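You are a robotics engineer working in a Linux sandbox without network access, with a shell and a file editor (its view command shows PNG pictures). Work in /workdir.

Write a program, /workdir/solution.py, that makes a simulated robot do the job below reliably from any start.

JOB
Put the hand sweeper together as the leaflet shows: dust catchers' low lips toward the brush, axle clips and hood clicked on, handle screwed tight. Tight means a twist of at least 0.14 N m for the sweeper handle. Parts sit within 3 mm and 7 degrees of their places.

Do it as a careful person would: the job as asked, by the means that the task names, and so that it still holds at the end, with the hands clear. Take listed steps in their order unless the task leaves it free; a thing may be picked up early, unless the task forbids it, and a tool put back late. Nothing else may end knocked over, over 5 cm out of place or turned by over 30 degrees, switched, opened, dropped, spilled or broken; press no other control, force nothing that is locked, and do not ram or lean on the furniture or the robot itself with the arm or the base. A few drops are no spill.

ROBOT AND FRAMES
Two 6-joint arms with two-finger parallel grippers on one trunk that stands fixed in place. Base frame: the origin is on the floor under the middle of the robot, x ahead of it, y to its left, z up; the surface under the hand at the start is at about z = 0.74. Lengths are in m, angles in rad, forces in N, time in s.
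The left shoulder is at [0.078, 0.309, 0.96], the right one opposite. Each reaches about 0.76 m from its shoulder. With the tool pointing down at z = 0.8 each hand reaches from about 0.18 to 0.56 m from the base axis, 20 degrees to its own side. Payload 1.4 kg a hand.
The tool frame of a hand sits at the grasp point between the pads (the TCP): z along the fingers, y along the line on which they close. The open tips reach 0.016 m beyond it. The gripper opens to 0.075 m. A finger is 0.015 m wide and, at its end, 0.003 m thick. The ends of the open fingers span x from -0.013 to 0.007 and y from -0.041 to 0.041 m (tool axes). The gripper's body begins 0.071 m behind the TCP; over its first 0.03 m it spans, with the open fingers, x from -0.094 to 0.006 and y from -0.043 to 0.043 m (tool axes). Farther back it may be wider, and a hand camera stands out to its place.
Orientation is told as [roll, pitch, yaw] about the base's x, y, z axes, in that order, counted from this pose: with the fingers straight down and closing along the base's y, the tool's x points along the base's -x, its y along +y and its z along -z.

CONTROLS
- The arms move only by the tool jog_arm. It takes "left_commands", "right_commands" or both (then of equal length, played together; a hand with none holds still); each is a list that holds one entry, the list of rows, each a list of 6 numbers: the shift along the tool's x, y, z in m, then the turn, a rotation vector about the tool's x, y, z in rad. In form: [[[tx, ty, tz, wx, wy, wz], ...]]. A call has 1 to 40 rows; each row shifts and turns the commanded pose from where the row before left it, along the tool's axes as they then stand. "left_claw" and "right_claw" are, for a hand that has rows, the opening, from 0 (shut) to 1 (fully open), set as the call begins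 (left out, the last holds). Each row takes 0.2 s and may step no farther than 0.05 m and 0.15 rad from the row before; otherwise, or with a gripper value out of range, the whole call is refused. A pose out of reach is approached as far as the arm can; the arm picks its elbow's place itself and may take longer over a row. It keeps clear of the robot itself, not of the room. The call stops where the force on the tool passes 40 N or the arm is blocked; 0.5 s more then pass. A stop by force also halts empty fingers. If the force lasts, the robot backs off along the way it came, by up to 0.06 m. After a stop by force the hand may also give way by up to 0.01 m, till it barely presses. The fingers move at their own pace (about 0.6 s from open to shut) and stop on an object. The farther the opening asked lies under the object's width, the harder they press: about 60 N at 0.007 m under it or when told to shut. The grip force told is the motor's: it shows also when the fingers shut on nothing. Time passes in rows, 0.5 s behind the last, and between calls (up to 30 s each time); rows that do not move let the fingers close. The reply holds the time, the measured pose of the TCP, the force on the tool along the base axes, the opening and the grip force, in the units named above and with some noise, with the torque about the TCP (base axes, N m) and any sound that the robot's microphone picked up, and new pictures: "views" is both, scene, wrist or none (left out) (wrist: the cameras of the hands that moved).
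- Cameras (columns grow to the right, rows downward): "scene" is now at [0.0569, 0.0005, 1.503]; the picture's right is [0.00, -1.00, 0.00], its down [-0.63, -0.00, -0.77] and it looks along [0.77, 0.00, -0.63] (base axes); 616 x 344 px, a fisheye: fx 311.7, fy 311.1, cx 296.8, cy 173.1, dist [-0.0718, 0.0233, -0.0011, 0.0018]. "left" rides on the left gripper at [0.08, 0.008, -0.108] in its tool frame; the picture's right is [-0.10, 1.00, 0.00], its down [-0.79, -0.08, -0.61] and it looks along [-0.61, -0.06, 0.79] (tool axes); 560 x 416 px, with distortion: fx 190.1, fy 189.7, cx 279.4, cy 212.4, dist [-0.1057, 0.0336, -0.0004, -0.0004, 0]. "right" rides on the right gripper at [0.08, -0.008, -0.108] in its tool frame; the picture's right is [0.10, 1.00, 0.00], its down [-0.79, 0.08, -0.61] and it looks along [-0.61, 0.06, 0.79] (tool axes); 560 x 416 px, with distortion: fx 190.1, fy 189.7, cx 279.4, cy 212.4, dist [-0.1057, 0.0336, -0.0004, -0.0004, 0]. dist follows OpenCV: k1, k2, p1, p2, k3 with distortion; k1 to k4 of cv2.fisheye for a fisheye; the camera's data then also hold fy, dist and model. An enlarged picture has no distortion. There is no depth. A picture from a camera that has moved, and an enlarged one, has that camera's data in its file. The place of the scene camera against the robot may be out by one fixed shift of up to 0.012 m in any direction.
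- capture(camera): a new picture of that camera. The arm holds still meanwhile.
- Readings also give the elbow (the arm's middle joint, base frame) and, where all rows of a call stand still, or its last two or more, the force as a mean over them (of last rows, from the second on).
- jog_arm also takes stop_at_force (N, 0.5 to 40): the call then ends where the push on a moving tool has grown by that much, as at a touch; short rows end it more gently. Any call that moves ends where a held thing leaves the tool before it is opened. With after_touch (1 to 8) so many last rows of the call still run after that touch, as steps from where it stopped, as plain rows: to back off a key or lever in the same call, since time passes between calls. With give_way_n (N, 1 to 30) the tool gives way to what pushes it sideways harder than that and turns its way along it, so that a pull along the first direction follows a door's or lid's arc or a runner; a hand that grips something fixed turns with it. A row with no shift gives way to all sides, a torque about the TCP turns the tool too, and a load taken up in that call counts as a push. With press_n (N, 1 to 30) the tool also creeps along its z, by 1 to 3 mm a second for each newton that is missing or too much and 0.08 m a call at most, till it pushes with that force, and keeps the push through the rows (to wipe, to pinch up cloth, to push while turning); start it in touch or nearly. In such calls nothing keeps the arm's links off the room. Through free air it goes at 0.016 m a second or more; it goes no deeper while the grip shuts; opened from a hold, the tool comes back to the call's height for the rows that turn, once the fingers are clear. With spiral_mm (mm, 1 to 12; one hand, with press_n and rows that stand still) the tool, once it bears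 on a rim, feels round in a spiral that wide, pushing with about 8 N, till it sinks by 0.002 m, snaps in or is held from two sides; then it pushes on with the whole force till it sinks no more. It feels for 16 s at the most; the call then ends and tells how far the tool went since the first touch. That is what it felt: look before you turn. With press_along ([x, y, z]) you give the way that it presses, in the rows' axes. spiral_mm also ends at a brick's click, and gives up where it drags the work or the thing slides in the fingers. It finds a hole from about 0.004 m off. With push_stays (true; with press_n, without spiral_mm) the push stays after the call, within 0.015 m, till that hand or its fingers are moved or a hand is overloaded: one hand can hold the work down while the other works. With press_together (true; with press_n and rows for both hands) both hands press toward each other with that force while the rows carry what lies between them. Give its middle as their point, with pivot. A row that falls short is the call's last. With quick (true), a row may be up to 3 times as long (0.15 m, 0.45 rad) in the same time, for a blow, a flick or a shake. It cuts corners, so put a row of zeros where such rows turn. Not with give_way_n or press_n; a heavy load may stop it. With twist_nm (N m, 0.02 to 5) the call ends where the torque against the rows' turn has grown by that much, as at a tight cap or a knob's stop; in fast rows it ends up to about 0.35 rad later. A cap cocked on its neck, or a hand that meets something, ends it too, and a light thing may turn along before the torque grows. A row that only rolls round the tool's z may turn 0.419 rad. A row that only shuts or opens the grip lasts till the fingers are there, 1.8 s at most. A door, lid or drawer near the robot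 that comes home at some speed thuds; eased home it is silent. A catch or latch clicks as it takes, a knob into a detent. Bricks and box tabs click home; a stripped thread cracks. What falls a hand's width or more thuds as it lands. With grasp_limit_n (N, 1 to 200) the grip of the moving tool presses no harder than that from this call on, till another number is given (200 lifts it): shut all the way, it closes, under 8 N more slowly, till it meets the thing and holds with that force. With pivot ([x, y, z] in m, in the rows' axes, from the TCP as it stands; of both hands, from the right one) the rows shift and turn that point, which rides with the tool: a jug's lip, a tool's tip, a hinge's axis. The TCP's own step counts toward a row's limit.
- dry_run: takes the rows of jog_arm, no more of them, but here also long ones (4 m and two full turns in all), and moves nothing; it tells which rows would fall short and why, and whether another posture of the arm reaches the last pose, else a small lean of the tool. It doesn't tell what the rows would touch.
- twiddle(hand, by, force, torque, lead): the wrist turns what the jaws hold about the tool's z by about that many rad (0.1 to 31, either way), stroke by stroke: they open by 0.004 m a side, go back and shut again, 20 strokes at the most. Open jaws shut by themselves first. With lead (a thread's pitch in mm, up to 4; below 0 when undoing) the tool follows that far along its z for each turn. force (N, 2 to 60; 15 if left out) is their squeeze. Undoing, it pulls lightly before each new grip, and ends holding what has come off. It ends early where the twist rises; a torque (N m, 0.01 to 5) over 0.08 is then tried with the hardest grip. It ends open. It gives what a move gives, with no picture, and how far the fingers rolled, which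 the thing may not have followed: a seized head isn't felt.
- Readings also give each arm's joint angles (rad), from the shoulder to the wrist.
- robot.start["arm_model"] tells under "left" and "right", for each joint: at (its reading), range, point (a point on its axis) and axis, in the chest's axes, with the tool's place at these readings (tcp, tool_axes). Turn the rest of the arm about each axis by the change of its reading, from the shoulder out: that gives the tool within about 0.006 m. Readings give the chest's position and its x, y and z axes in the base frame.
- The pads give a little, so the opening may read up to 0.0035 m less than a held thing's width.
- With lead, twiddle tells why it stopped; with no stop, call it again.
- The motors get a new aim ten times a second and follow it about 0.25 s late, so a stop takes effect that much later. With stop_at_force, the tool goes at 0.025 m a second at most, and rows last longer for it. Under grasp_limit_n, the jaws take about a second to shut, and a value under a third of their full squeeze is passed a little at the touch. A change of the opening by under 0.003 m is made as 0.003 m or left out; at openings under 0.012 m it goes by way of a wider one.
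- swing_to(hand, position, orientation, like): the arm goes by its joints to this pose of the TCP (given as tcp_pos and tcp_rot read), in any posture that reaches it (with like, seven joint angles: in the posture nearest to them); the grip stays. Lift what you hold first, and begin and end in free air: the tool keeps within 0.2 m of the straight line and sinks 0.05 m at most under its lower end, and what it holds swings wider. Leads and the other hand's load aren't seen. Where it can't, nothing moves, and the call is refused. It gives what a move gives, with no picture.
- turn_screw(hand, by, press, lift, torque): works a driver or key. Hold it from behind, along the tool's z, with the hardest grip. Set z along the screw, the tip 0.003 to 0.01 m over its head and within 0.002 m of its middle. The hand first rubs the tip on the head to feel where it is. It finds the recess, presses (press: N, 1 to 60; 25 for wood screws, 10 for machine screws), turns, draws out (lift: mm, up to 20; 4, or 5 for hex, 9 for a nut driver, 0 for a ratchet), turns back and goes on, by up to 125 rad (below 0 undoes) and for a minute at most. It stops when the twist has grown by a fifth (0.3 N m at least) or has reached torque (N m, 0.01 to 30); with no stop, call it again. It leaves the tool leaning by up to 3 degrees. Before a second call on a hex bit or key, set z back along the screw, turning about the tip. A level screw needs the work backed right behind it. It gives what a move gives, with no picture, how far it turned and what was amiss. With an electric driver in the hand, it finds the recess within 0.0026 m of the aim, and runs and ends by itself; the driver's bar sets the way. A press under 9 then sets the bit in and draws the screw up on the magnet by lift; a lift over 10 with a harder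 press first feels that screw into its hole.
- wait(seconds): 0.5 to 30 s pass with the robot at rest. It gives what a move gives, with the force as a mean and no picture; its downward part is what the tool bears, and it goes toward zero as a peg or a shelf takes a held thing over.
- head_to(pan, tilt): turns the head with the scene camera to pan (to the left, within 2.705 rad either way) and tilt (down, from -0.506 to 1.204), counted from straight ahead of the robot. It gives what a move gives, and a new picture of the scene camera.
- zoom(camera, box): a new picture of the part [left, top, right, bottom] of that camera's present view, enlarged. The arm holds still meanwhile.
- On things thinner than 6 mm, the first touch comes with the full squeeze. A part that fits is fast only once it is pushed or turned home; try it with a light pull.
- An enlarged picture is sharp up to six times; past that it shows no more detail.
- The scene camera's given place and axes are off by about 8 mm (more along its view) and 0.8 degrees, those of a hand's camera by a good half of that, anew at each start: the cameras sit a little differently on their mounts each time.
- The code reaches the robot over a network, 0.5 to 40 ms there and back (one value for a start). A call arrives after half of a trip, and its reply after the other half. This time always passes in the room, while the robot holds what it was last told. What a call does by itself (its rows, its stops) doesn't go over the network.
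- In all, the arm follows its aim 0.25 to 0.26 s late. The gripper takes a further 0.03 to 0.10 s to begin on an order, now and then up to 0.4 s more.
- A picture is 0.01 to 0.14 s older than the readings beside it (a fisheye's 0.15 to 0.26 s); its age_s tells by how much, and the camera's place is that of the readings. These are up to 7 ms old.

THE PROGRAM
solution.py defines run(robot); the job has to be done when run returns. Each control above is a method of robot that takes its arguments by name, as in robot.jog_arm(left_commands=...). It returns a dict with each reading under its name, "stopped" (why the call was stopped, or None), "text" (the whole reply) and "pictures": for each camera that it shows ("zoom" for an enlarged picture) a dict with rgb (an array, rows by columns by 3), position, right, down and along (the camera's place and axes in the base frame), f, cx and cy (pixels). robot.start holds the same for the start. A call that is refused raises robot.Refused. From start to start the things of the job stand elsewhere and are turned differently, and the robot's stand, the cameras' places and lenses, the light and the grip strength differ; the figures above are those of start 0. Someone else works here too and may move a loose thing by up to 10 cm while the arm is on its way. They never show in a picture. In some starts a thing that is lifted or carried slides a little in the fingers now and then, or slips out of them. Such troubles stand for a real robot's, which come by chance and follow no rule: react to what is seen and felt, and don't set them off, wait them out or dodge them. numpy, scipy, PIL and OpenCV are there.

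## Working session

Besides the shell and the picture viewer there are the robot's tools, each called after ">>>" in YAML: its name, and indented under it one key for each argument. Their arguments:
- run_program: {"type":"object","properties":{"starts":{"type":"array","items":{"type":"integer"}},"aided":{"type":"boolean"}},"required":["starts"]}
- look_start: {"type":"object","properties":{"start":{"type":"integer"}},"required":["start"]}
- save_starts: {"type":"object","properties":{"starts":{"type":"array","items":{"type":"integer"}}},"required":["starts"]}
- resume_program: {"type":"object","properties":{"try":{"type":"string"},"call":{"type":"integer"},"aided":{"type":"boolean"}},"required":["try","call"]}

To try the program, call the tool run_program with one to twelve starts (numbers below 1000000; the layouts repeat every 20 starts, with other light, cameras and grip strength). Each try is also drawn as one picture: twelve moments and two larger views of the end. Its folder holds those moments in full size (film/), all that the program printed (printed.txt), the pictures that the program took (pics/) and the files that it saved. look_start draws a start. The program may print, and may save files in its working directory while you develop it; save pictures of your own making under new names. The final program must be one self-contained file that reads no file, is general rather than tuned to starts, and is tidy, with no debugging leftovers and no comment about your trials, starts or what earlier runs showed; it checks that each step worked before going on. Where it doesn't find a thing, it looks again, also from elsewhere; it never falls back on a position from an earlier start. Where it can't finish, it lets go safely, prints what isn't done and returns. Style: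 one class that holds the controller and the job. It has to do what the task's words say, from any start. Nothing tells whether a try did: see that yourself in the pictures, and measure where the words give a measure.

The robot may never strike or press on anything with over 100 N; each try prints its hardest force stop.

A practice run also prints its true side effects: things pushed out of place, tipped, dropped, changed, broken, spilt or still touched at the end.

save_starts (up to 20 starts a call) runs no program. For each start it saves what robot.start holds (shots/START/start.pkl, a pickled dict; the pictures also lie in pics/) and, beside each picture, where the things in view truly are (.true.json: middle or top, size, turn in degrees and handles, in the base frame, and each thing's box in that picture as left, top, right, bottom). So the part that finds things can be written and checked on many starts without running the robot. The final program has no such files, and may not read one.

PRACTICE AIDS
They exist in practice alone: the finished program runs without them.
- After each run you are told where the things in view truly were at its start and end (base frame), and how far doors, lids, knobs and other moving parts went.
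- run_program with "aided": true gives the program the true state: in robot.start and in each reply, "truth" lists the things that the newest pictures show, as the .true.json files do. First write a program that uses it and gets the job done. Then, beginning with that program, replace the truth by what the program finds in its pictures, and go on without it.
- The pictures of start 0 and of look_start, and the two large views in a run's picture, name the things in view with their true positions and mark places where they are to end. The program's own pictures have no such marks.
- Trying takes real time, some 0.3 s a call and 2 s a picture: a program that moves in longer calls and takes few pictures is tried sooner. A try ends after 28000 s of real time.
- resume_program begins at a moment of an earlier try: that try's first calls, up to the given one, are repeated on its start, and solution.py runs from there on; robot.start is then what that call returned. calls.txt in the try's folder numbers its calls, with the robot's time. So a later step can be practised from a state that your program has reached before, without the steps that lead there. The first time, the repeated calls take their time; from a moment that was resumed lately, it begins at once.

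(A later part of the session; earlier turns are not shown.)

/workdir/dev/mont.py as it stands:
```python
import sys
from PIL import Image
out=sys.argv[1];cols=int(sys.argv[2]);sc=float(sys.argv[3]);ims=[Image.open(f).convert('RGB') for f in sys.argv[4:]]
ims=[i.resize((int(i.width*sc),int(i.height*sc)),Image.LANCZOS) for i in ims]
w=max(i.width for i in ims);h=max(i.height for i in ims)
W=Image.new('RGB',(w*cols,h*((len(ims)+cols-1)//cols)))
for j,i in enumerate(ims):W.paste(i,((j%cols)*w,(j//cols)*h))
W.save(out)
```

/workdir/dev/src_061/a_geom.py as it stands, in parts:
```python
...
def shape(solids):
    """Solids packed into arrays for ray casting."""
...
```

>>> run_program:
  starts: [1080,1082,1083,1085,1087,1090,1091,1093,1095,1096,1098,1099]

```text
start 1080: the program ran to its end; ended at 1005 s after 558 calls; force stops 0; side effects: none; picture: runs/061_start1080/film.png
truly, at the start (base frame, m): brush roller middle [0.352, -0.117, 0.769], turned 0.0 degrees; sweeper wheel middle [0.361, 0.238, 0.769], turned 0.0 degrees; sweeper wheel middle [0.362, 0.178, 0.769], turned 0.0 degrees; sweeper wheel middle [0.362, 0.118, 0.769], turned 0.0 degrees; sweeper wheel middle [0.362, 0.058, 0.769], turned 0.0 degrees; brush comb middle [0.417, -0.117, 0.769], turned -90.0 degrees; brush comb middle [0.457, -0.117, 0.769], turned -90.0 degrees; dust catcher middle [0.331, 0.354, 0.772], turned 84.0 degrees; dust catcher middle [0.422, 0.423, 0.772], turned -90.0 degrees; axle clip middle [0.538, -0.096, 0.753], turned -118.0 degrees; axle clip middle [0.604, -0.041, 0.753], turned 2.0 degrees; sweeper hood middle [0.544, 0.423, 0.777], turned -90.0 degrees; sweeper handle middle [0.597, -0.217, 0.82], turned -90.0 degrees; sweeper work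 board middle [0.472, 0.148, 0.756], turned -90.0 degrees; sweeper frame middle [0.512, 0.148, 0.766], turned -90.0 degrees
truly, at the end (base frame, m): dust catcher middle [0.461, 0.148, 0.776], turned -90.0 degrees; axle clip middle [0.512, 0.23, 0.788], turned -90.0 degrees; axle clip middle [0.512, 0.068, 0.788], turned -90.0 degrees; sweeper hood middle [0.512, 0.149, 0.799], turned -90.0 degrees; sweeper handle middle [0.512, 0.149, 0.883], turned -30.0 degrees
The handle is tight with a twist of 0.68 N m.
The sweeper is put together.

start 1082: the program ran to its end; ended at 1159 s after 600 calls; force stops 0; side effects: none; picture: runs/061_start1082/film.png
truly, at the start (base frame, m): brush roller middle [0.402, -0.117, 0.769], turned 0.0 degrees; sweeper wheel middle [0.411, 0.238, 0.769], turned 0.0 degrees; sweeper wheel middle [0.412, 0.178, 0.769], turned 0.0 degrees; sweeper wheel middle [0.412, 0.118, 0.769], turned 0.0 degrees; sweeper wheel middle [0.412, 0.058, 0.769], turned 0.0 degrees; brush comb middle [0.467, -0.117, 0.769], turned -90.0 degrees; brush comb middle [0.507, -0.117, 0.769], turned -90.0 degrees; dust catcher middle [0.4, 0.423, 0.772], turned -90.0 degrees; dust catcher middle [0.472, 0.423, 0.772], turned -90.0 degrees; axle clip middle [0.566, -0.064, 0.759], turned -24.0 degrees; axle clip middle [0.661, -0.092, 0.753], turned -168.0 degrees; sweeper hood middle [0.594, 0.423, 0.777], turned -90.0 degrees; sweeper handle middle [0.647, -0.217, 0.82], turned -90.0 degrees; sweeper work board middle [0.522, 0.148, 0.756], turned -90.0 degrees; sweeper frame middle [0.562, 0.148, 0.766], turned -90.0 degrees
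truly, at the end (base frame, m): dust catcher middle [0.613, 0.148, 0.776], turned 90.0 degrees; dust catcher middle [0.512, 0.148, 0.776], turned -90.0 degrees; sweeper hood middle [0.562, 0.148, 0.799], turned -90.0 degrees; sweeper handle middle [0.562, 0.148, 0.883], turned -31.0 degrees
The handle is tight with a twist of 0.44 N m.
The sweeper is put together.

start 1083: the program ran to its end; ended at 969 s after 504 calls; force stops 0; side effects: none; picture: runs/061_start1083/film.png
truly, at the start (base frame, m): brush roller middle [0.302, -0.117, 0.769], turned 0.0 degrees; sweeper wheel middle [0.311, 0.238, 0.769], turned 0.0 degrees; sweeper wheel middle [0.312, 0.178, 0.769], turned 0.0 degrees; sweeper wheel middle [0.312, 0.118, 0.769], turned 0.0 degrees; sweeper wheel middle [0.312, 0.058, 0.769], turned 0.0 degrees; brush comb middle [0.367, -0.117, 0.769], turned -90.0 degrees; brush comb middle [0.407, -0.117, 0.769], turned -90.0 degrees; dust catcher middle [0.3, 0.423, 0.772], turned -90.0 degrees; dust catcher middle [0.372, 0.423, 0.772], turned -90.0 degrees; axle clip middle [0.565, 0.071, 0.753], turned 176.0 degrees; axle clip middle [0.557, -0.122, 0.753], turned 26.0 degrees; sweeper hood middle [0.494, 0.423, 0.777], turned -90.0 degrees; sweeper handle middle [0.547, -0.217, 0.82], turned -90.0 degrees; sweeper work board middle [0.422, 0.148, 0.756], turned -90.0 degrees; sweeper frame middle [0.462, 0.148, 0.766], turned -90.0 degrees
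truly, at the end (base frame, m): dust catcher middle [0.513, 0.148, 0.776], turned 90.0 degrees; dust catcher middle [0.411, 0.149, 0.776], turned -90.0 degrees; sweeper hood middle [0.462, 0.149, 0.799], turned -90.0 degrees; sweeper handle middle [0.462, 0.149, 0.883], turned -45.0 degrees
The handle is tight with a twist of 0.38 N m.
The sweeper is put together.

start 1085: the program ran to its end; ended at 917 s after 508 calls; force stops 0; side effects: none; picture: runs/061_start1085/film.png
truly, at the start (base frame, m): brush roller middle [0.352, -0.117, 0.769], turned 0.0 degrees; sweeper wheel middle [0.361, 0.238, 0.769], turned 0.0 degrees; sweeper wheel middle [0.362, 0.178, 0.769], turned 0.0 degrees; sweeper wheel middle [0.362, 0.118, 0.769], turned 0.0 degrees; sweeper wheel middle [0.362, 0.058, 0.769], turned 0.0 degrees; brush comb middle [0.417, -0.117, 0.769], turned -90.0 degrees; brush comb middle [0.457, -0.117, 0.769], turned -90.0 degrees; dust catcher middle [0.324, 0.412, 0.772], turned 116.0 degrees; dust catcher middle [0.422, 0.423, 0.772], turned -90.0 degrees; axle clip middle [0.535, -0.104, 0.753], turned -131.0 degrees; axle clip middle [0.445, -0.002, 0.753], turned 95.0 degrees; sweeper hood middle [0.544, 0.423, 0.777], turned -90.0 degrees; sweeper handle middle [0.597, -0.217, 0.82], turned -90.0 degrees; sweeper work board middle [0.472, 0.148, 0.756], turned -90.0 degrees; sweeper frame middle [0.512, 0.148, 0.766], turned -90.0 degrees
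truly, at the end (base frame, m): dust catcher middle [0.462, 0.149, 0.776], turned -90.0 degrees; axle clip middle [0.512, 0.067, 0.788], turned -90.0 degrees; axle clip middle [0.512, 0.229, 0.788], turned -90.0 degrees; sweeper hood middle [0.512, 0.148, 0.799], turned -90.0 degrees; sweeper handle middle [0.512, 0.148, 0.883], turned -31.0 degrees
The handle is tight with a twist of 0.38 N m.
The sweeper is put together.

start 1087: the program ran to its end; ended at 930 s after 523 calls; force stops 0; side effects: none; picture: runs/061_start1087/film.png
truly, at the start (base frame, m): brush roller middle [0.352, -0.167, 0.769], turned 0.0 degrees; sweeper wheel middle [0.362, 0.188, 0.769], turned 0.0 degrees; sweeper wheel middle [0.362, 0.128, 0.769], turned 0.0 degrees; sweeper wheel middle [0.362, 0.068, 0.769], turned 0.0 degrees; sweeper wheel middle [0.362, 0.008, 0.769], turned 0.0 degrees; brush comb middle [0.417, -0.167, 0.769], turned -90.0 degrees; brush comb middle [0.457, -0.167, 0.769], turned -90.0 degrees; dust catcher middle [0.332, 0.329, 0.772], turned -103.0 degrees; dust catcher middle [0.422, 0.373, 0.772], turned -90.0 degrees; axle clip middle [0.507, -0.147, 0.768], turned 0.0 degrees; axle clip middle [0.582, -0.153, 0.753], turned 46.0 degrees; sweeper hood middle [0.544, 0.373, 0.777], turned -90.0 degrees; sweeper handle middle [0.597, -0.267, 0.82], turned -90.0 degrees; sweeper work board middle [0.472, 0.098, 0.756], turned -90.0 degrees; sweeper frame middle [0.512, 0.098, 0.766], turned -90.0 degrees
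truly, at the end (base frame, m): dust catcher middle [0.563, 0.097, 0.776], turned 89.0 degrees; dust catcher middle [0.461, 0.099, 0.776], turned -90.0 degrees; sweeper hood middle [0.512, 0.098, 0.799], turned -90.0 degrees; sweeper handle middle [0.512, 0.098, 0.883], turned -45.0 degrees
The handle is tight with a twist of 0.31 N m.
The sweeper is put together.

start 1090: the program ran to its end; ended at 928 s after 482 calls; force stops 0; side effects: none; picture: runs/061_start1090/film.png
truly, at the start (base frame, m): brush roller middle [0.302, -0.167, 0.769], turned 0.0 degrees; sweeper wheel middle [0.312, 0.188, 0.769], turned 0.0 degrees; sweeper wheel middle [0.312, 0.128, 0.769], turned 0.0 degrees; sweeper wheel middle [0.312, 0.068, 0.769], turned 0.0 degrees; sweeper wheel middle [0.312, 0.008, 0.769], turned 0.0 degrees; brush comb middle [0.367, -0.167, 0.769], turned -90.0 degrees; brush comb middle [0.407, -0.167, 0.769], turned -90.0 degrees; dust catcher middle [0.3, 0.373, 0.772], turned -90.0 degrees; dust catcher middle [0.372, 0.373, 0.772], turned -90.0 degrees; axle clip middle [0.457, -0.147, 0.768], turned 0.0 degrees; axle clip middle [0.434, -0.042, 0.753], turned 89.0 degrees; sweeper hood middle [0.494, 0.373, 0.777], turned -90.0 degrees; sweeper handle middle [0.547, -0.267, 0.82], turned -90.0 degrees; sweeper work board middle [0.422, 0.098, 0.756], turned -90.0 degrees; sweeper frame middle [0.462, 0.098, 0.766], turned -90.0 degrees
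truly, at the end (base frame, m): dust catcher middle [0.412, 0.098, 0.776], turned -90.0 degrees; dust catcher middle [0.513, 0.098, 0.776], turned 89.0 degrees; sweeper hood middle [0.462, 0.098, 0.799], turned -90.0 degrees; sweeper handle middle [0.462, 0.098, 0.883], turned -60.0 degrees
The handle is tight with a twist of 0.31 N m.
The sweeper is put together.

start 1091: the program ran to its end; ended at 942 s after 487 calls; force stops 0; side effects: none; picture: runs/061_start1091/film.png
truly, at the start (base frame, m): brush roller middle [0.352, -0.167, 0.769], turned 0.0 degrees; sweeper wheel middle [0.362, 0.188, 0.769], turned 0.0 degrees; sweeper wheel middle [0.362, 0.128, 0.769], turned 0.0 degrees; sweeper wheel middle [0.362, 0.068, 0.769], turned 0.0 degrees; sweeper wheel middle [0.362, 0.008, 0.769], turned 0.0 degrees; brush comb middle [0.417, -0.167, 0.769], turned -90.0 degrees; brush comb middle [0.457, -0.167, 0.769], turned -90.0 degrees; dust catcher middle [0.35, 0.373, 0.772], turned -90.0 degrees; dust catcher middle [0.422, 0.373, 0.772], turned -90.0 degrees; axle clip middle [0.507, -0.147, 0.768], turned 0.0 degrees; axle clip middle [0.548, -0.049, 0.753], turned -97.0 degrees; sweeper hood middle [0.547, 0.443, 0.777], turned 94.0 degrees; sweeper handle middle [0.597, -0.267, 0.82], turned -90.0 degrees; sweeper work board middle [0.472, 0.098, 0.756], turned -90.0 degrees; sweeper frame middle [0.512, 0.098, 0.766], turned -90.0 degrees
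truly, at the end (base frame, m): dust catcher middle [0.562, 0.098, 0.776], turned 90.0 degrees; dust catcher middle [0.462, 0.098, 0.776], turned -90.0 degrees; sweeper hood middle [0.512, 0.098, 0.799], turned 90.0 degrees; sweeper handle middle [0.512, 0.098, 0.883], turned -60.0 degrees
The handle is tight with a twist of 0.50 N m.
The sweeper is put together.

start 1093: the program ran to its end; ended at 931 s after 492 calls; force stops 0; side effects: none; picture: runs/061_start1093/film.png
truly, at the start (base frame, m): brush roller middle [0.302, -0.167, 0.769], turned 0.0 degrees; sweeper wheel middle [0.312, 0.188, 0.769], turned 0.0 degrees; sweeper wheel middle [0.312, 0.128, 0.769], turned 0.0 degrees; sweeper wheel middle [0.312, 0.068, 0.769], turned 0.0 degrees; sweeper wheel middle [0.312, 0.008, 0.769], turned 0.0 degrees; brush comb middle [0.367, -0.167, 0.769], turned -90.0 degrees; brush comb middle [0.407, -0.167, 0.769], turned -90.0 degrees; dust catcher middle [0.293, 0.391, 0.772], turned 83.0 degrees; dust catcher middle [0.372, 0.373, 0.772], turned -90.0 degrees; axle clip middle [0.457, -0.147, 0.768], turned 0.0 degrees; axle clip middle [0.541, -0.124, 0.753], turned -160.0 degrees; sweeper hood middle [0.537, 0.445, 0.775], turned -81.0 degrees; sweeper handle middle [0.547, -0.267, 0.82], turned -90.0 degrees; sweeper work board middle [0.422, 0.098, 0.756], turned -90.0 degrees; sweeper frame middle [0.462, 0.098, 0.766], turned -90.0 degrees
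truly, at the end (base frame, m): axle clip middle [0.462, 0.18, 0.788], turned -90.0 degrees; sweeper hood middle [0.462, 0.099, 0.799], turned -90.0 degrees; sweeper handle middle [0.462, 0.099, 0.883], turned -60.0 degrees
The handle is tight with a twist of 0.46 N m.
The sweeper is put together.

start 1095: the program ran to its end; ended at 1073 s after 594 calls; force stops 0; side effects: none; picture: runs/061_start1095/film.png
truly, at the start (base frame, m): brush roller middle [0.302, -0.167, 0.769], turned 0.0 degrees; sweeper wheel middle [0.311, 0.188, 0.769], turned 0.0 degrees; sweeper wheel middle [0.312, 0.128, 0.769], turned 0.0 degrees; sweeper wheel middle [0.312, 0.068, 0.769], turned 0.0 degrees; sweeper wheel middle [0.312, 0.008, 0.769], turned 0.0 degrees; brush comb middle [0.367, -0.167, 0.769], turned -90.0 degrees; brush comb middle [0.407, -0.167, 0.769], turned -90.0 degrees; dust catcher middle [0.255, 0.306, 0.771], turned -84.0 degrees; dust catcher middle [0.372, 0.373, 0.772], turned -90.0 degrees; axle clip middle [0.569, -0.132, 0.753], turned 175.0 degrees; axle clip middle [0.484, -0.105, 0.757], turned -176.0 degrees; sweeper hood middle [0.494, 0.373, 0.777], turned -90.0 degrees; sweeper handle middle [0.547, -0.267, 0.82], turned -90.0 degrees; sweeper work board middle [0.422, 0.098, 0.756], turned -90.0 degrees; sweeper frame middle [0.462, 0.098, 0.766], turned -90.0 degrees
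truly, at the end (base frame, m): dust catcher middle [0.412, 0.098, 0.776], turned -90.0 degrees; dust catcher middle [0.513, 0.098, 0.776], turned 90.0 degrees; sweeper hood middle [0.462, 0.099, 0.799], turned -90.0 degrees; sweeper handle middle [0.462, 0.099, 0.883], turned -60.0 degrees
The handle is tight with a twist of 0.30 N m.
The sweeper is put together.

start 1096: the program ran to its end; ended at 1013 s after 567 calls; force stops 0; side effects: none; picture: runs/061_start1096/film.png
truly, at the start (base frame, m): brush roller middle [0.352, -0.167, 0.769], turned 0.0 degrees; sweeper wheel middle [0.362, 0.188, 0.769], turned 0.0 degrees; sweeper wheel middle [0.362, 0.128, 0.769], turned 0.0 degrees; sweeper wheel middle [0.362, 0.068, 0.769], turned 0.0 degrees; sweeper wheel middle [0.362, 0.008, 0.769], turned 0.0 degrees; brush comb middle [0.417, -0.167, 0.769], turned -90.0 degrees; brush comb middle [0.457, -0.167, 0.769], turned -90.0 degrees; dust catcher middle [0.35, 0.373, 0.772], turned -90.0 degrees; dust catcher middle [0.422, 0.373, 0.772], turned -90.0 degrees; axle clip middle [0.482, -0.042, 0.753], turned -89.0 degrees; axle clip middle [0.541, -0.134, 0.753], turned -60.0 degrees; sweeper hood middle [0.587, 0.429, 0.777], turned 16.0 degrees; sweeper handle middle [0.597, -0.267, 0.82], turned -90.0 degrees; sweeper work board middle [0.472, 0.098, 0.756], turned -90.0 degrees; sweeper frame middle [0.512, 0.098, 0.766], turned -90.0 degrees
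truly, at the end (base frame, m): sweeper hood middle [0.512, 0.098, 0.799], turned -90.0 degrees; sweeper handle middle [0.512, 0.098, 0.883], turned -60.0 degrees
The handle is tight with a twist of 0.42 N m.
The sweeper is put together.

start 1098: the program ran to its end; ended at 1079 s after 585 calls; force stops 0; side effects: none; picture: runs/061_start1098/film.png
truly, at the start (base frame, m): brush roller middle [0.402, -0.117, 0.769], turned 0.0 degrees; sweeper wheel middle [0.411, 0.238, 0.769], turned 0.0 degrees; sweeper wheel middle [0.412, 0.178, 0.769], turned 0.0 degrees; sweeper wheel middle [0.412, 0.118, 0.769], turned 0.0 degrees; sweeper wheel middle [0.412, 0.058, 0.769], turned 0.0 degrees; brush comb middle [0.467, -0.117, 0.769], turned -90.0 degrees; brush comb middle [0.507, -0.117, 0.769], turned -90.0 degrees; dust catcher middle [0.374, 0.493, 0.772], turned -108.0 degrees; dust catcher middle [0.472, 0.423, 0.772], turned -90.0 degrees; axle clip middle [0.684, -0.043, 0.752], turned 8.0 degrees; axle clip middle [0.607, -0.097, 0.768], turned 0.0 degrees; sweeper hood middle [0.594, 0.423, 0.777], turned -90.0 degrees; sweeper handle middle [0.647, -0.217, 0.82], turned -90.0 degrees; sweeper work board middle [0.522, 0.148, 0.756], turned -90.0 degrees; sweeper frame middle [0.562, 0.148, 0.766], turned -90.0 degrees
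truly, at the end (base frame, m): dust catcher middle [0.612, 0.149, 0.776], turned 90.0 degrees; dust catcher middle [0.512, 0.149, 0.776], turned -90.0 degrees; sweeper hood middle [0.562, 0.148, 0.799], turned -90.0 degrees; sweeper handle middle [0.562, 0.148, 0.883], turned -30.0 degrees
The handle is tight with a twist of 0.32 N m.
The sweeper is put together.

start 1099: the program ran to its end; ended at 911 s after 501 calls; force stops 0; side effects: none; picture: runs/061_start1099/film.png
truly, at the start (base frame, m): brush roller middle [0.302, -0.167, 0.769], turned 0.0 degrees; sweeper wheel middle [0.312, 0.188, 0.769], turned 0.0 degrees; sweeper wheel middle [0.312, 0.128, 0.769], turned 0.0 degrees; sweeper wheel middle [0.312, 0.068, 0.769], turned 0.0 degrees; sweeper wheel middle [0.312, 0.008, 0.769], turned 0.0 degrees; brush comb middle [0.367, -0.167, 0.769], turned -90.0 degrees; brush comb middle [0.407, -0.167, 0.769], turned -90.0 degrees; dust catcher middle [0.3, 0.373, 0.772], turned -90.0 degrees; dust catcher middle [0.372, 0.373, 0.772], turned -90.0 degrees; axle clip middle [0.457, -0.147, 0.768], turned 0.0 degrees; axle clip middle [0.553, -0.167, 0.753], turned -148.0 degrees; sweeper hood middle [0.519, 0.411, 0.777], turned -83.0 degrees; sweeper handle middle [0.547, -0.267, 0.82], turned -90.0 degrees; sweeper work board middle [0.422, 0.098, 0.756], turned -90.0 degrees; sweeper frame middle [0.462, 0.098, 0.766], turned -90.0 degrees
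truly, at the end (base frame, m): dust catcher middle [0.514, 0.099, 0.776], turned 90.0 degrees; dust catcher middle [0.412, 0.098, 0.776], turned -90.0 degrees; sweeper hood middle [0.462, 0.099, 0.799], turned -90.0 degrees; sweeper handle middle [0.462, 0.099, 0.883], turned -58.0 degrees
The handle is tight with a twist of 0.36 N m.
The sweeper is put together.
```

```bash
cd /workdir; ls runs/061_start1080 runs/061_start1080/film; ls runs/061_start1080/pics | wc -l; ls runs/061_start1080/pics | tail -5; head -3 runs/061_start1080/calls.txt; for d in runs/061_*; do echo "$(basename $d): swing_to=$(grep -c swing_to $d/calls.txt) head_to=$(grep head_to $d/calls.txt | awk '{printf "%s@%ss ", $1,$2}') pics=$(ls $d/pics/*.png | wc -l) other: $(grep -v 'jog_arm$\|zoom$\|capture$\|head_to$\|swing_to$' $d/calls.txt | head -3 | tr '\n' ';')"; done
```

```text
runs/061_start1080:
calls.txt
film
film.png
pics
printed.txt
solution.py

runs/061_start1080/film:
00_0s.png
01_61s.png
02_86s.png
03_129s.png
04_183s.png
05_227s.png
06_328s.png
07_413s.png
08_577s.png
09_797s.png
10_886s.png
11_1005s.png
258
594_zoom.png
600_zoom.json
600_zoom.png
607_zoom.json
607_zoom.png
1 3.7 s jog_arm
2 5.9 s jog_arm
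3 7.2 s head_to
061_start1080: swing_to=0 head_to=3@7.2s  pics=129 other: 
061_start1082: swing_to=2 head_to=3@4.9s  pics=144 other: 
061_start1083: swing_to=0 head_to=3@6.6s  pics=117 other: 
061_start1085: swing_to=0 head_to=3@6.9s  pics=124 other: 
061_start1087: swing_to=0 head_to=3@6.3s  pics=119 other: 
061_start1090: swing_to=0 head_to=3@6.5s 219@394.4s  pics=116 other: 
061_start1091: swing_to=0 head_to=3@4.3s  pics=118 other: 
061_start1093: swing_to=0 head_to=3@6.7s  pics=115 other: 
061_start1095: swing_to=0 head_to=3@6.7s  pics=138 other: 
061_start1096: swing_to=0 head_to=3@7.2s  pics=140 other: 
061_start1098: swing_to=2 head_to=3@4.6s  pics=145 other: 
061_start1099: swing_to=0 head_to=3@6.7s  pics=113 other: 
```

View /workdir/runs/061_start1082/film.png

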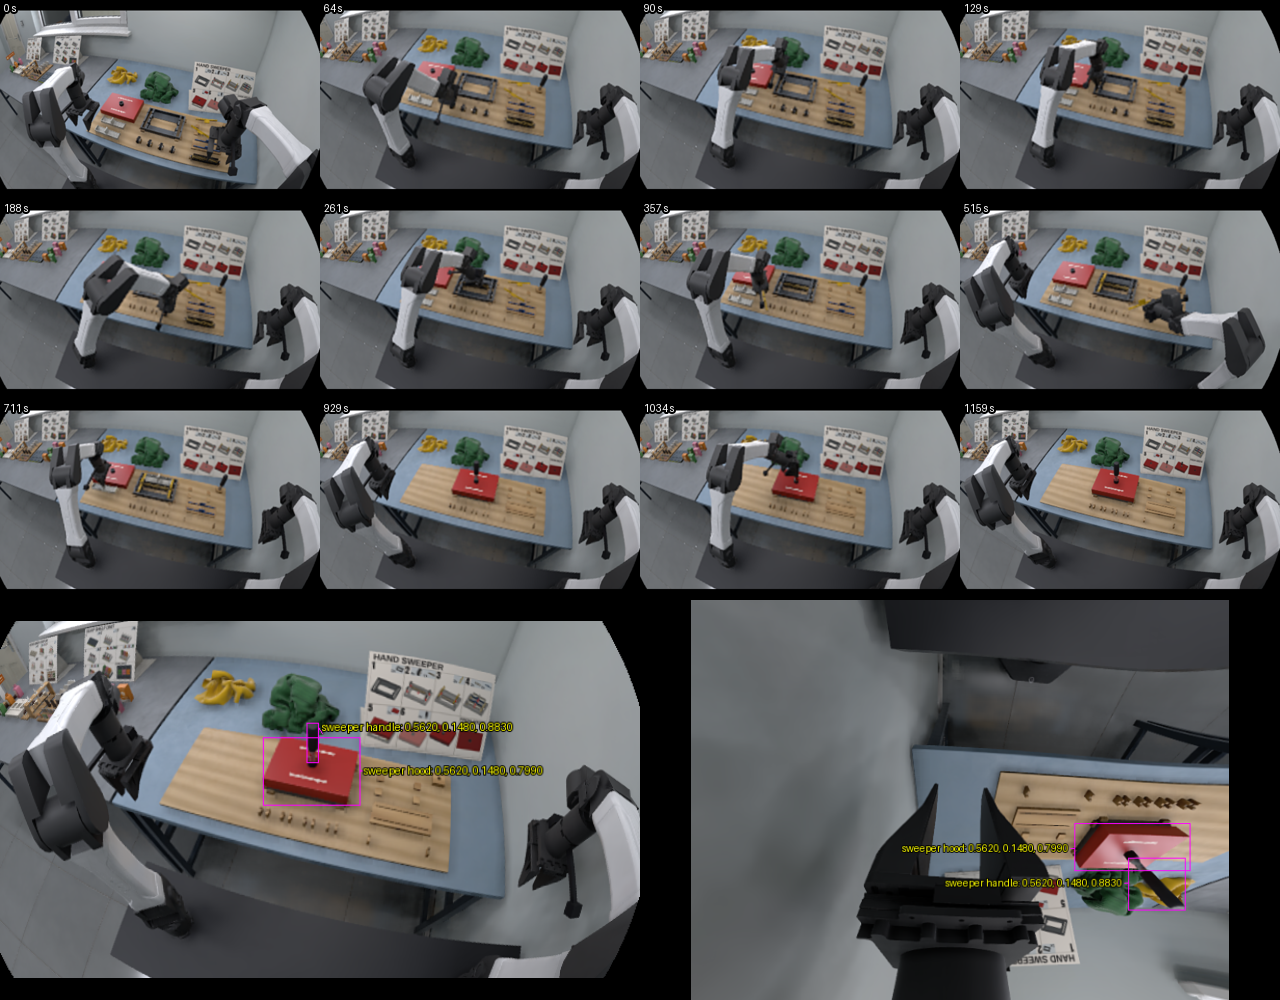

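```bash
cd /workdir; cat > dev/inner.py <<'EOF'
import sys,glob,cv2,numpy as np,os
run=sys.argv[1];ims=[]
for d in sorted(glob.glob(f'runs/{run}_*')):
    fs=sorted(glob.glob(d+'/pics/*.png'),key=lambda f:int(os.path.basename(f).split('_')[0]))
    red=[]
    for f in fs:
        im=cv2.imread(f).astype(float);h,w=im.shape[:2];c=im[h//4:3*h//4,w//4:3*w//4]
        red.append(((c[...,2]>1.9*c[...,1])&(c[...,2]>60)).mean())
    red=np.array(red);k=next(i for i in range(len(fs)//2,len(fs)-4) if (red[i:i+4]>.2).all())
    im=cv2.imread(fs[k-1]);s=min(520/im.shape[1],390/im.shape[0]);im=cv2.resize(im,None,fx=s,fy=s,interpolation=cv2.INTER_AREA)
    im=(255*(im/255)**.75).astype(np.uint8)
    im=np.pad(im,((0,392-im.shape[0]),(0,522-im.shape[1]),(0,0)));cv2.putText(im,d[-4:]+' '+os.path.basename(fs[k-1])[:3],(4,20),0,.7,(255,255,255),2);ims.append(im)
for n in range(0,len(ims),6):
    g=ims[n:n+6];g+=[0*g[0]]*(6-len(g))
    cv2.imwrite(f'/tmp/in{n//6}.jpg',np.vstack([np.hstack(g[:3]),np.hstack(g[3:])]),[1,90])
EOF
python3 dev/inner.py 061
```

```text
(no output)
```

View /tmp/in0.jpg

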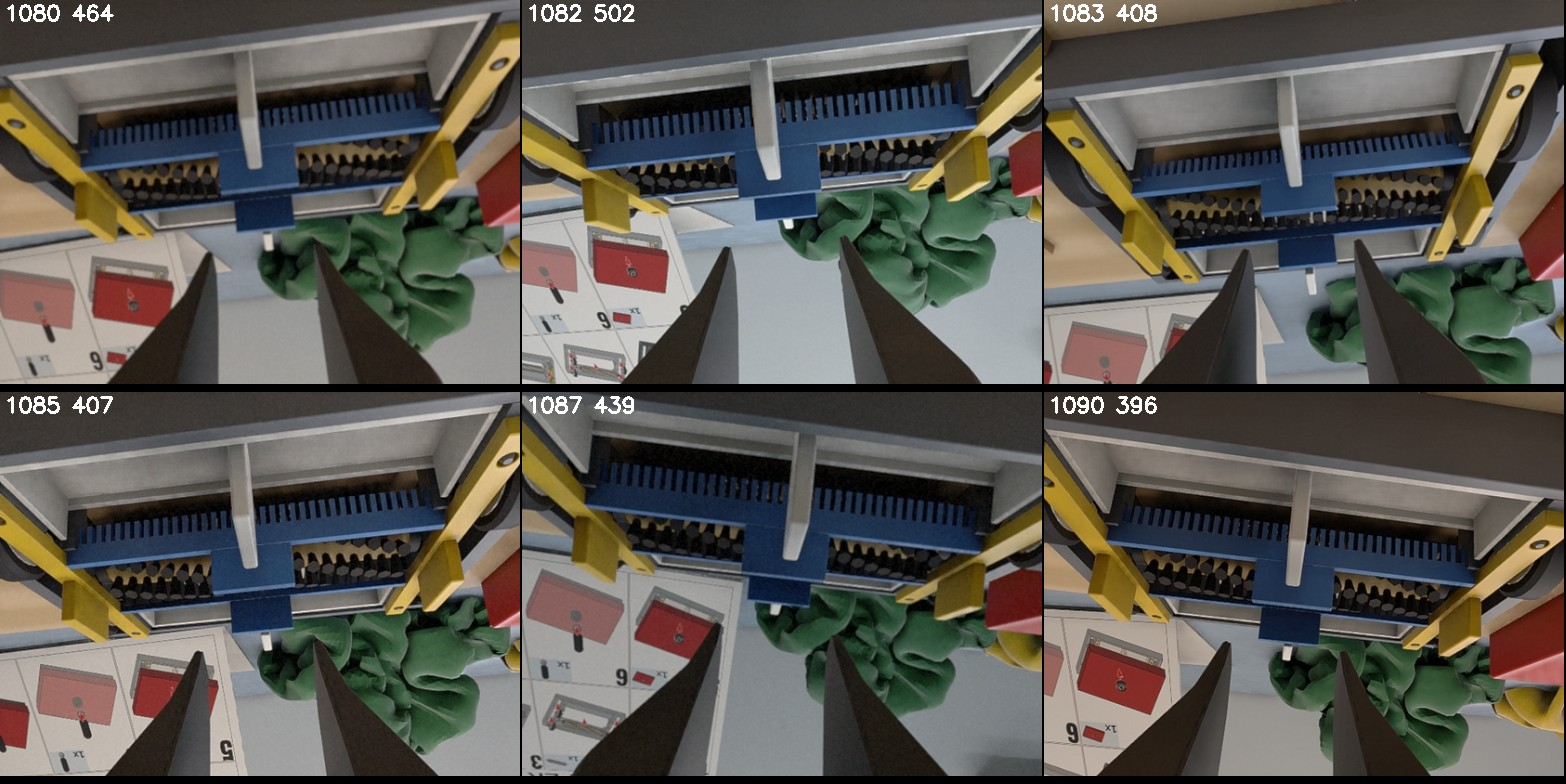

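View /tmp/in1.jpg

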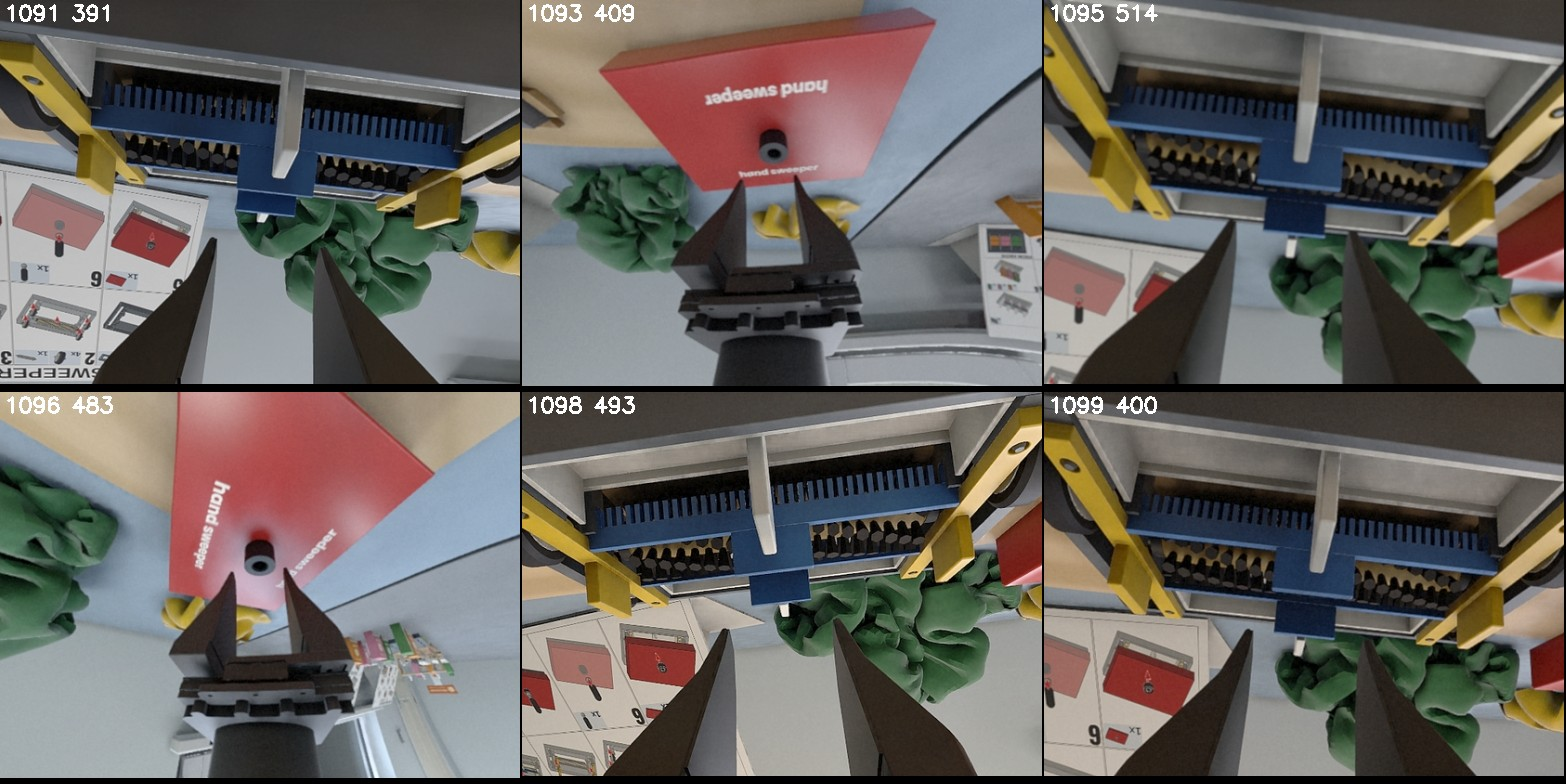

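```bash
cd /workdir; ls runs/061_start1093/pics/*.png | xargs -n1 basename | awk -F_ '$1>385 && $1<412' | tr '\n' ' '; echo; ls runs/061_start1096/pics/*.png | xargs -n1 basename | awk -F_ '$1>460 && $1<486' | tr '\n' ' '; echo; ls runs/061_start1090/pics/*.png | xargs -n1 basename | awk -F_ '$1>205 && $1<262' | tr '\n' ' '; echo; sed -n 196,230p runs/061_start1090/calls.txt | tr '\n' ';'
```

```text
389_zoom.png 405_zoom.png 408_zoom.png 409_left.png 411_zoom.png 
461_zoom.png 463_zoom.png 465_zoom.png 476_zoom.png 479_zoom.png 480_left.png 482_zoom.png 483_left.png 
218_zoom.png 220_zoom.png 225_zoom.png 227_zoom.png 229_zoom.png 249_zoom.png 253_scene.png 254_zoom.png 255_zoom.png 258_zoom.png 260_zoom.png 
196 344.9 s zoom;197 347.9 s jog_arm;198 347.9 s zoom;199 350.9 s jog_arm;200 351.6 s jog_arm;201 352.3 s jog_arm;202 353.0 s jog_arm;203 353.7 s jog_arm;204 354.8 s jog_arm;205 355.9 s jog_arm;206 357.1 s jog_arm;207 358.2 s jog_arm;208 359.3 s jog_arm;209 360.4 s jog_arm;210 361.7 s jog_arm;211 362.4 s jog_arm;212 363.6 s jog_arm;213 365.5 s jog_arm;214 369.9 s jog_arm;215 374.8 s jog_arm;216 374.8 s zoom;217 388.6 s jog_arm;218 393.4 s jog_arm;219 394.4 s head_to;220 395.7 s zoom;221 397.7 s zoom;222 415.9 s jog_arm;223 415.9 s zoom;224 420.8 s jog_arm;225 420.8 s zoom;226 423.5 s jog_arm;227 424.4 s jog_arm;228 425.2 s jog_arm;229 426.5 s jog_arm;230 428.2 s jog_arm;
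```

```bash
cd /workdir; python3 dev/mont.py /tmp/m.jpg 3 0.8 runs/061_start1093/pics/405_zoom.png runs/061_start1096/pics/476_zoom.png runs/061_start1090/pics/249_zoom.png runs/061_start1090/pics/254_zoom.png runs/061_start1090/pics/255_zoom.png runs/061_start1090/pics/258_zoom.png
```

```text
(no output)
```

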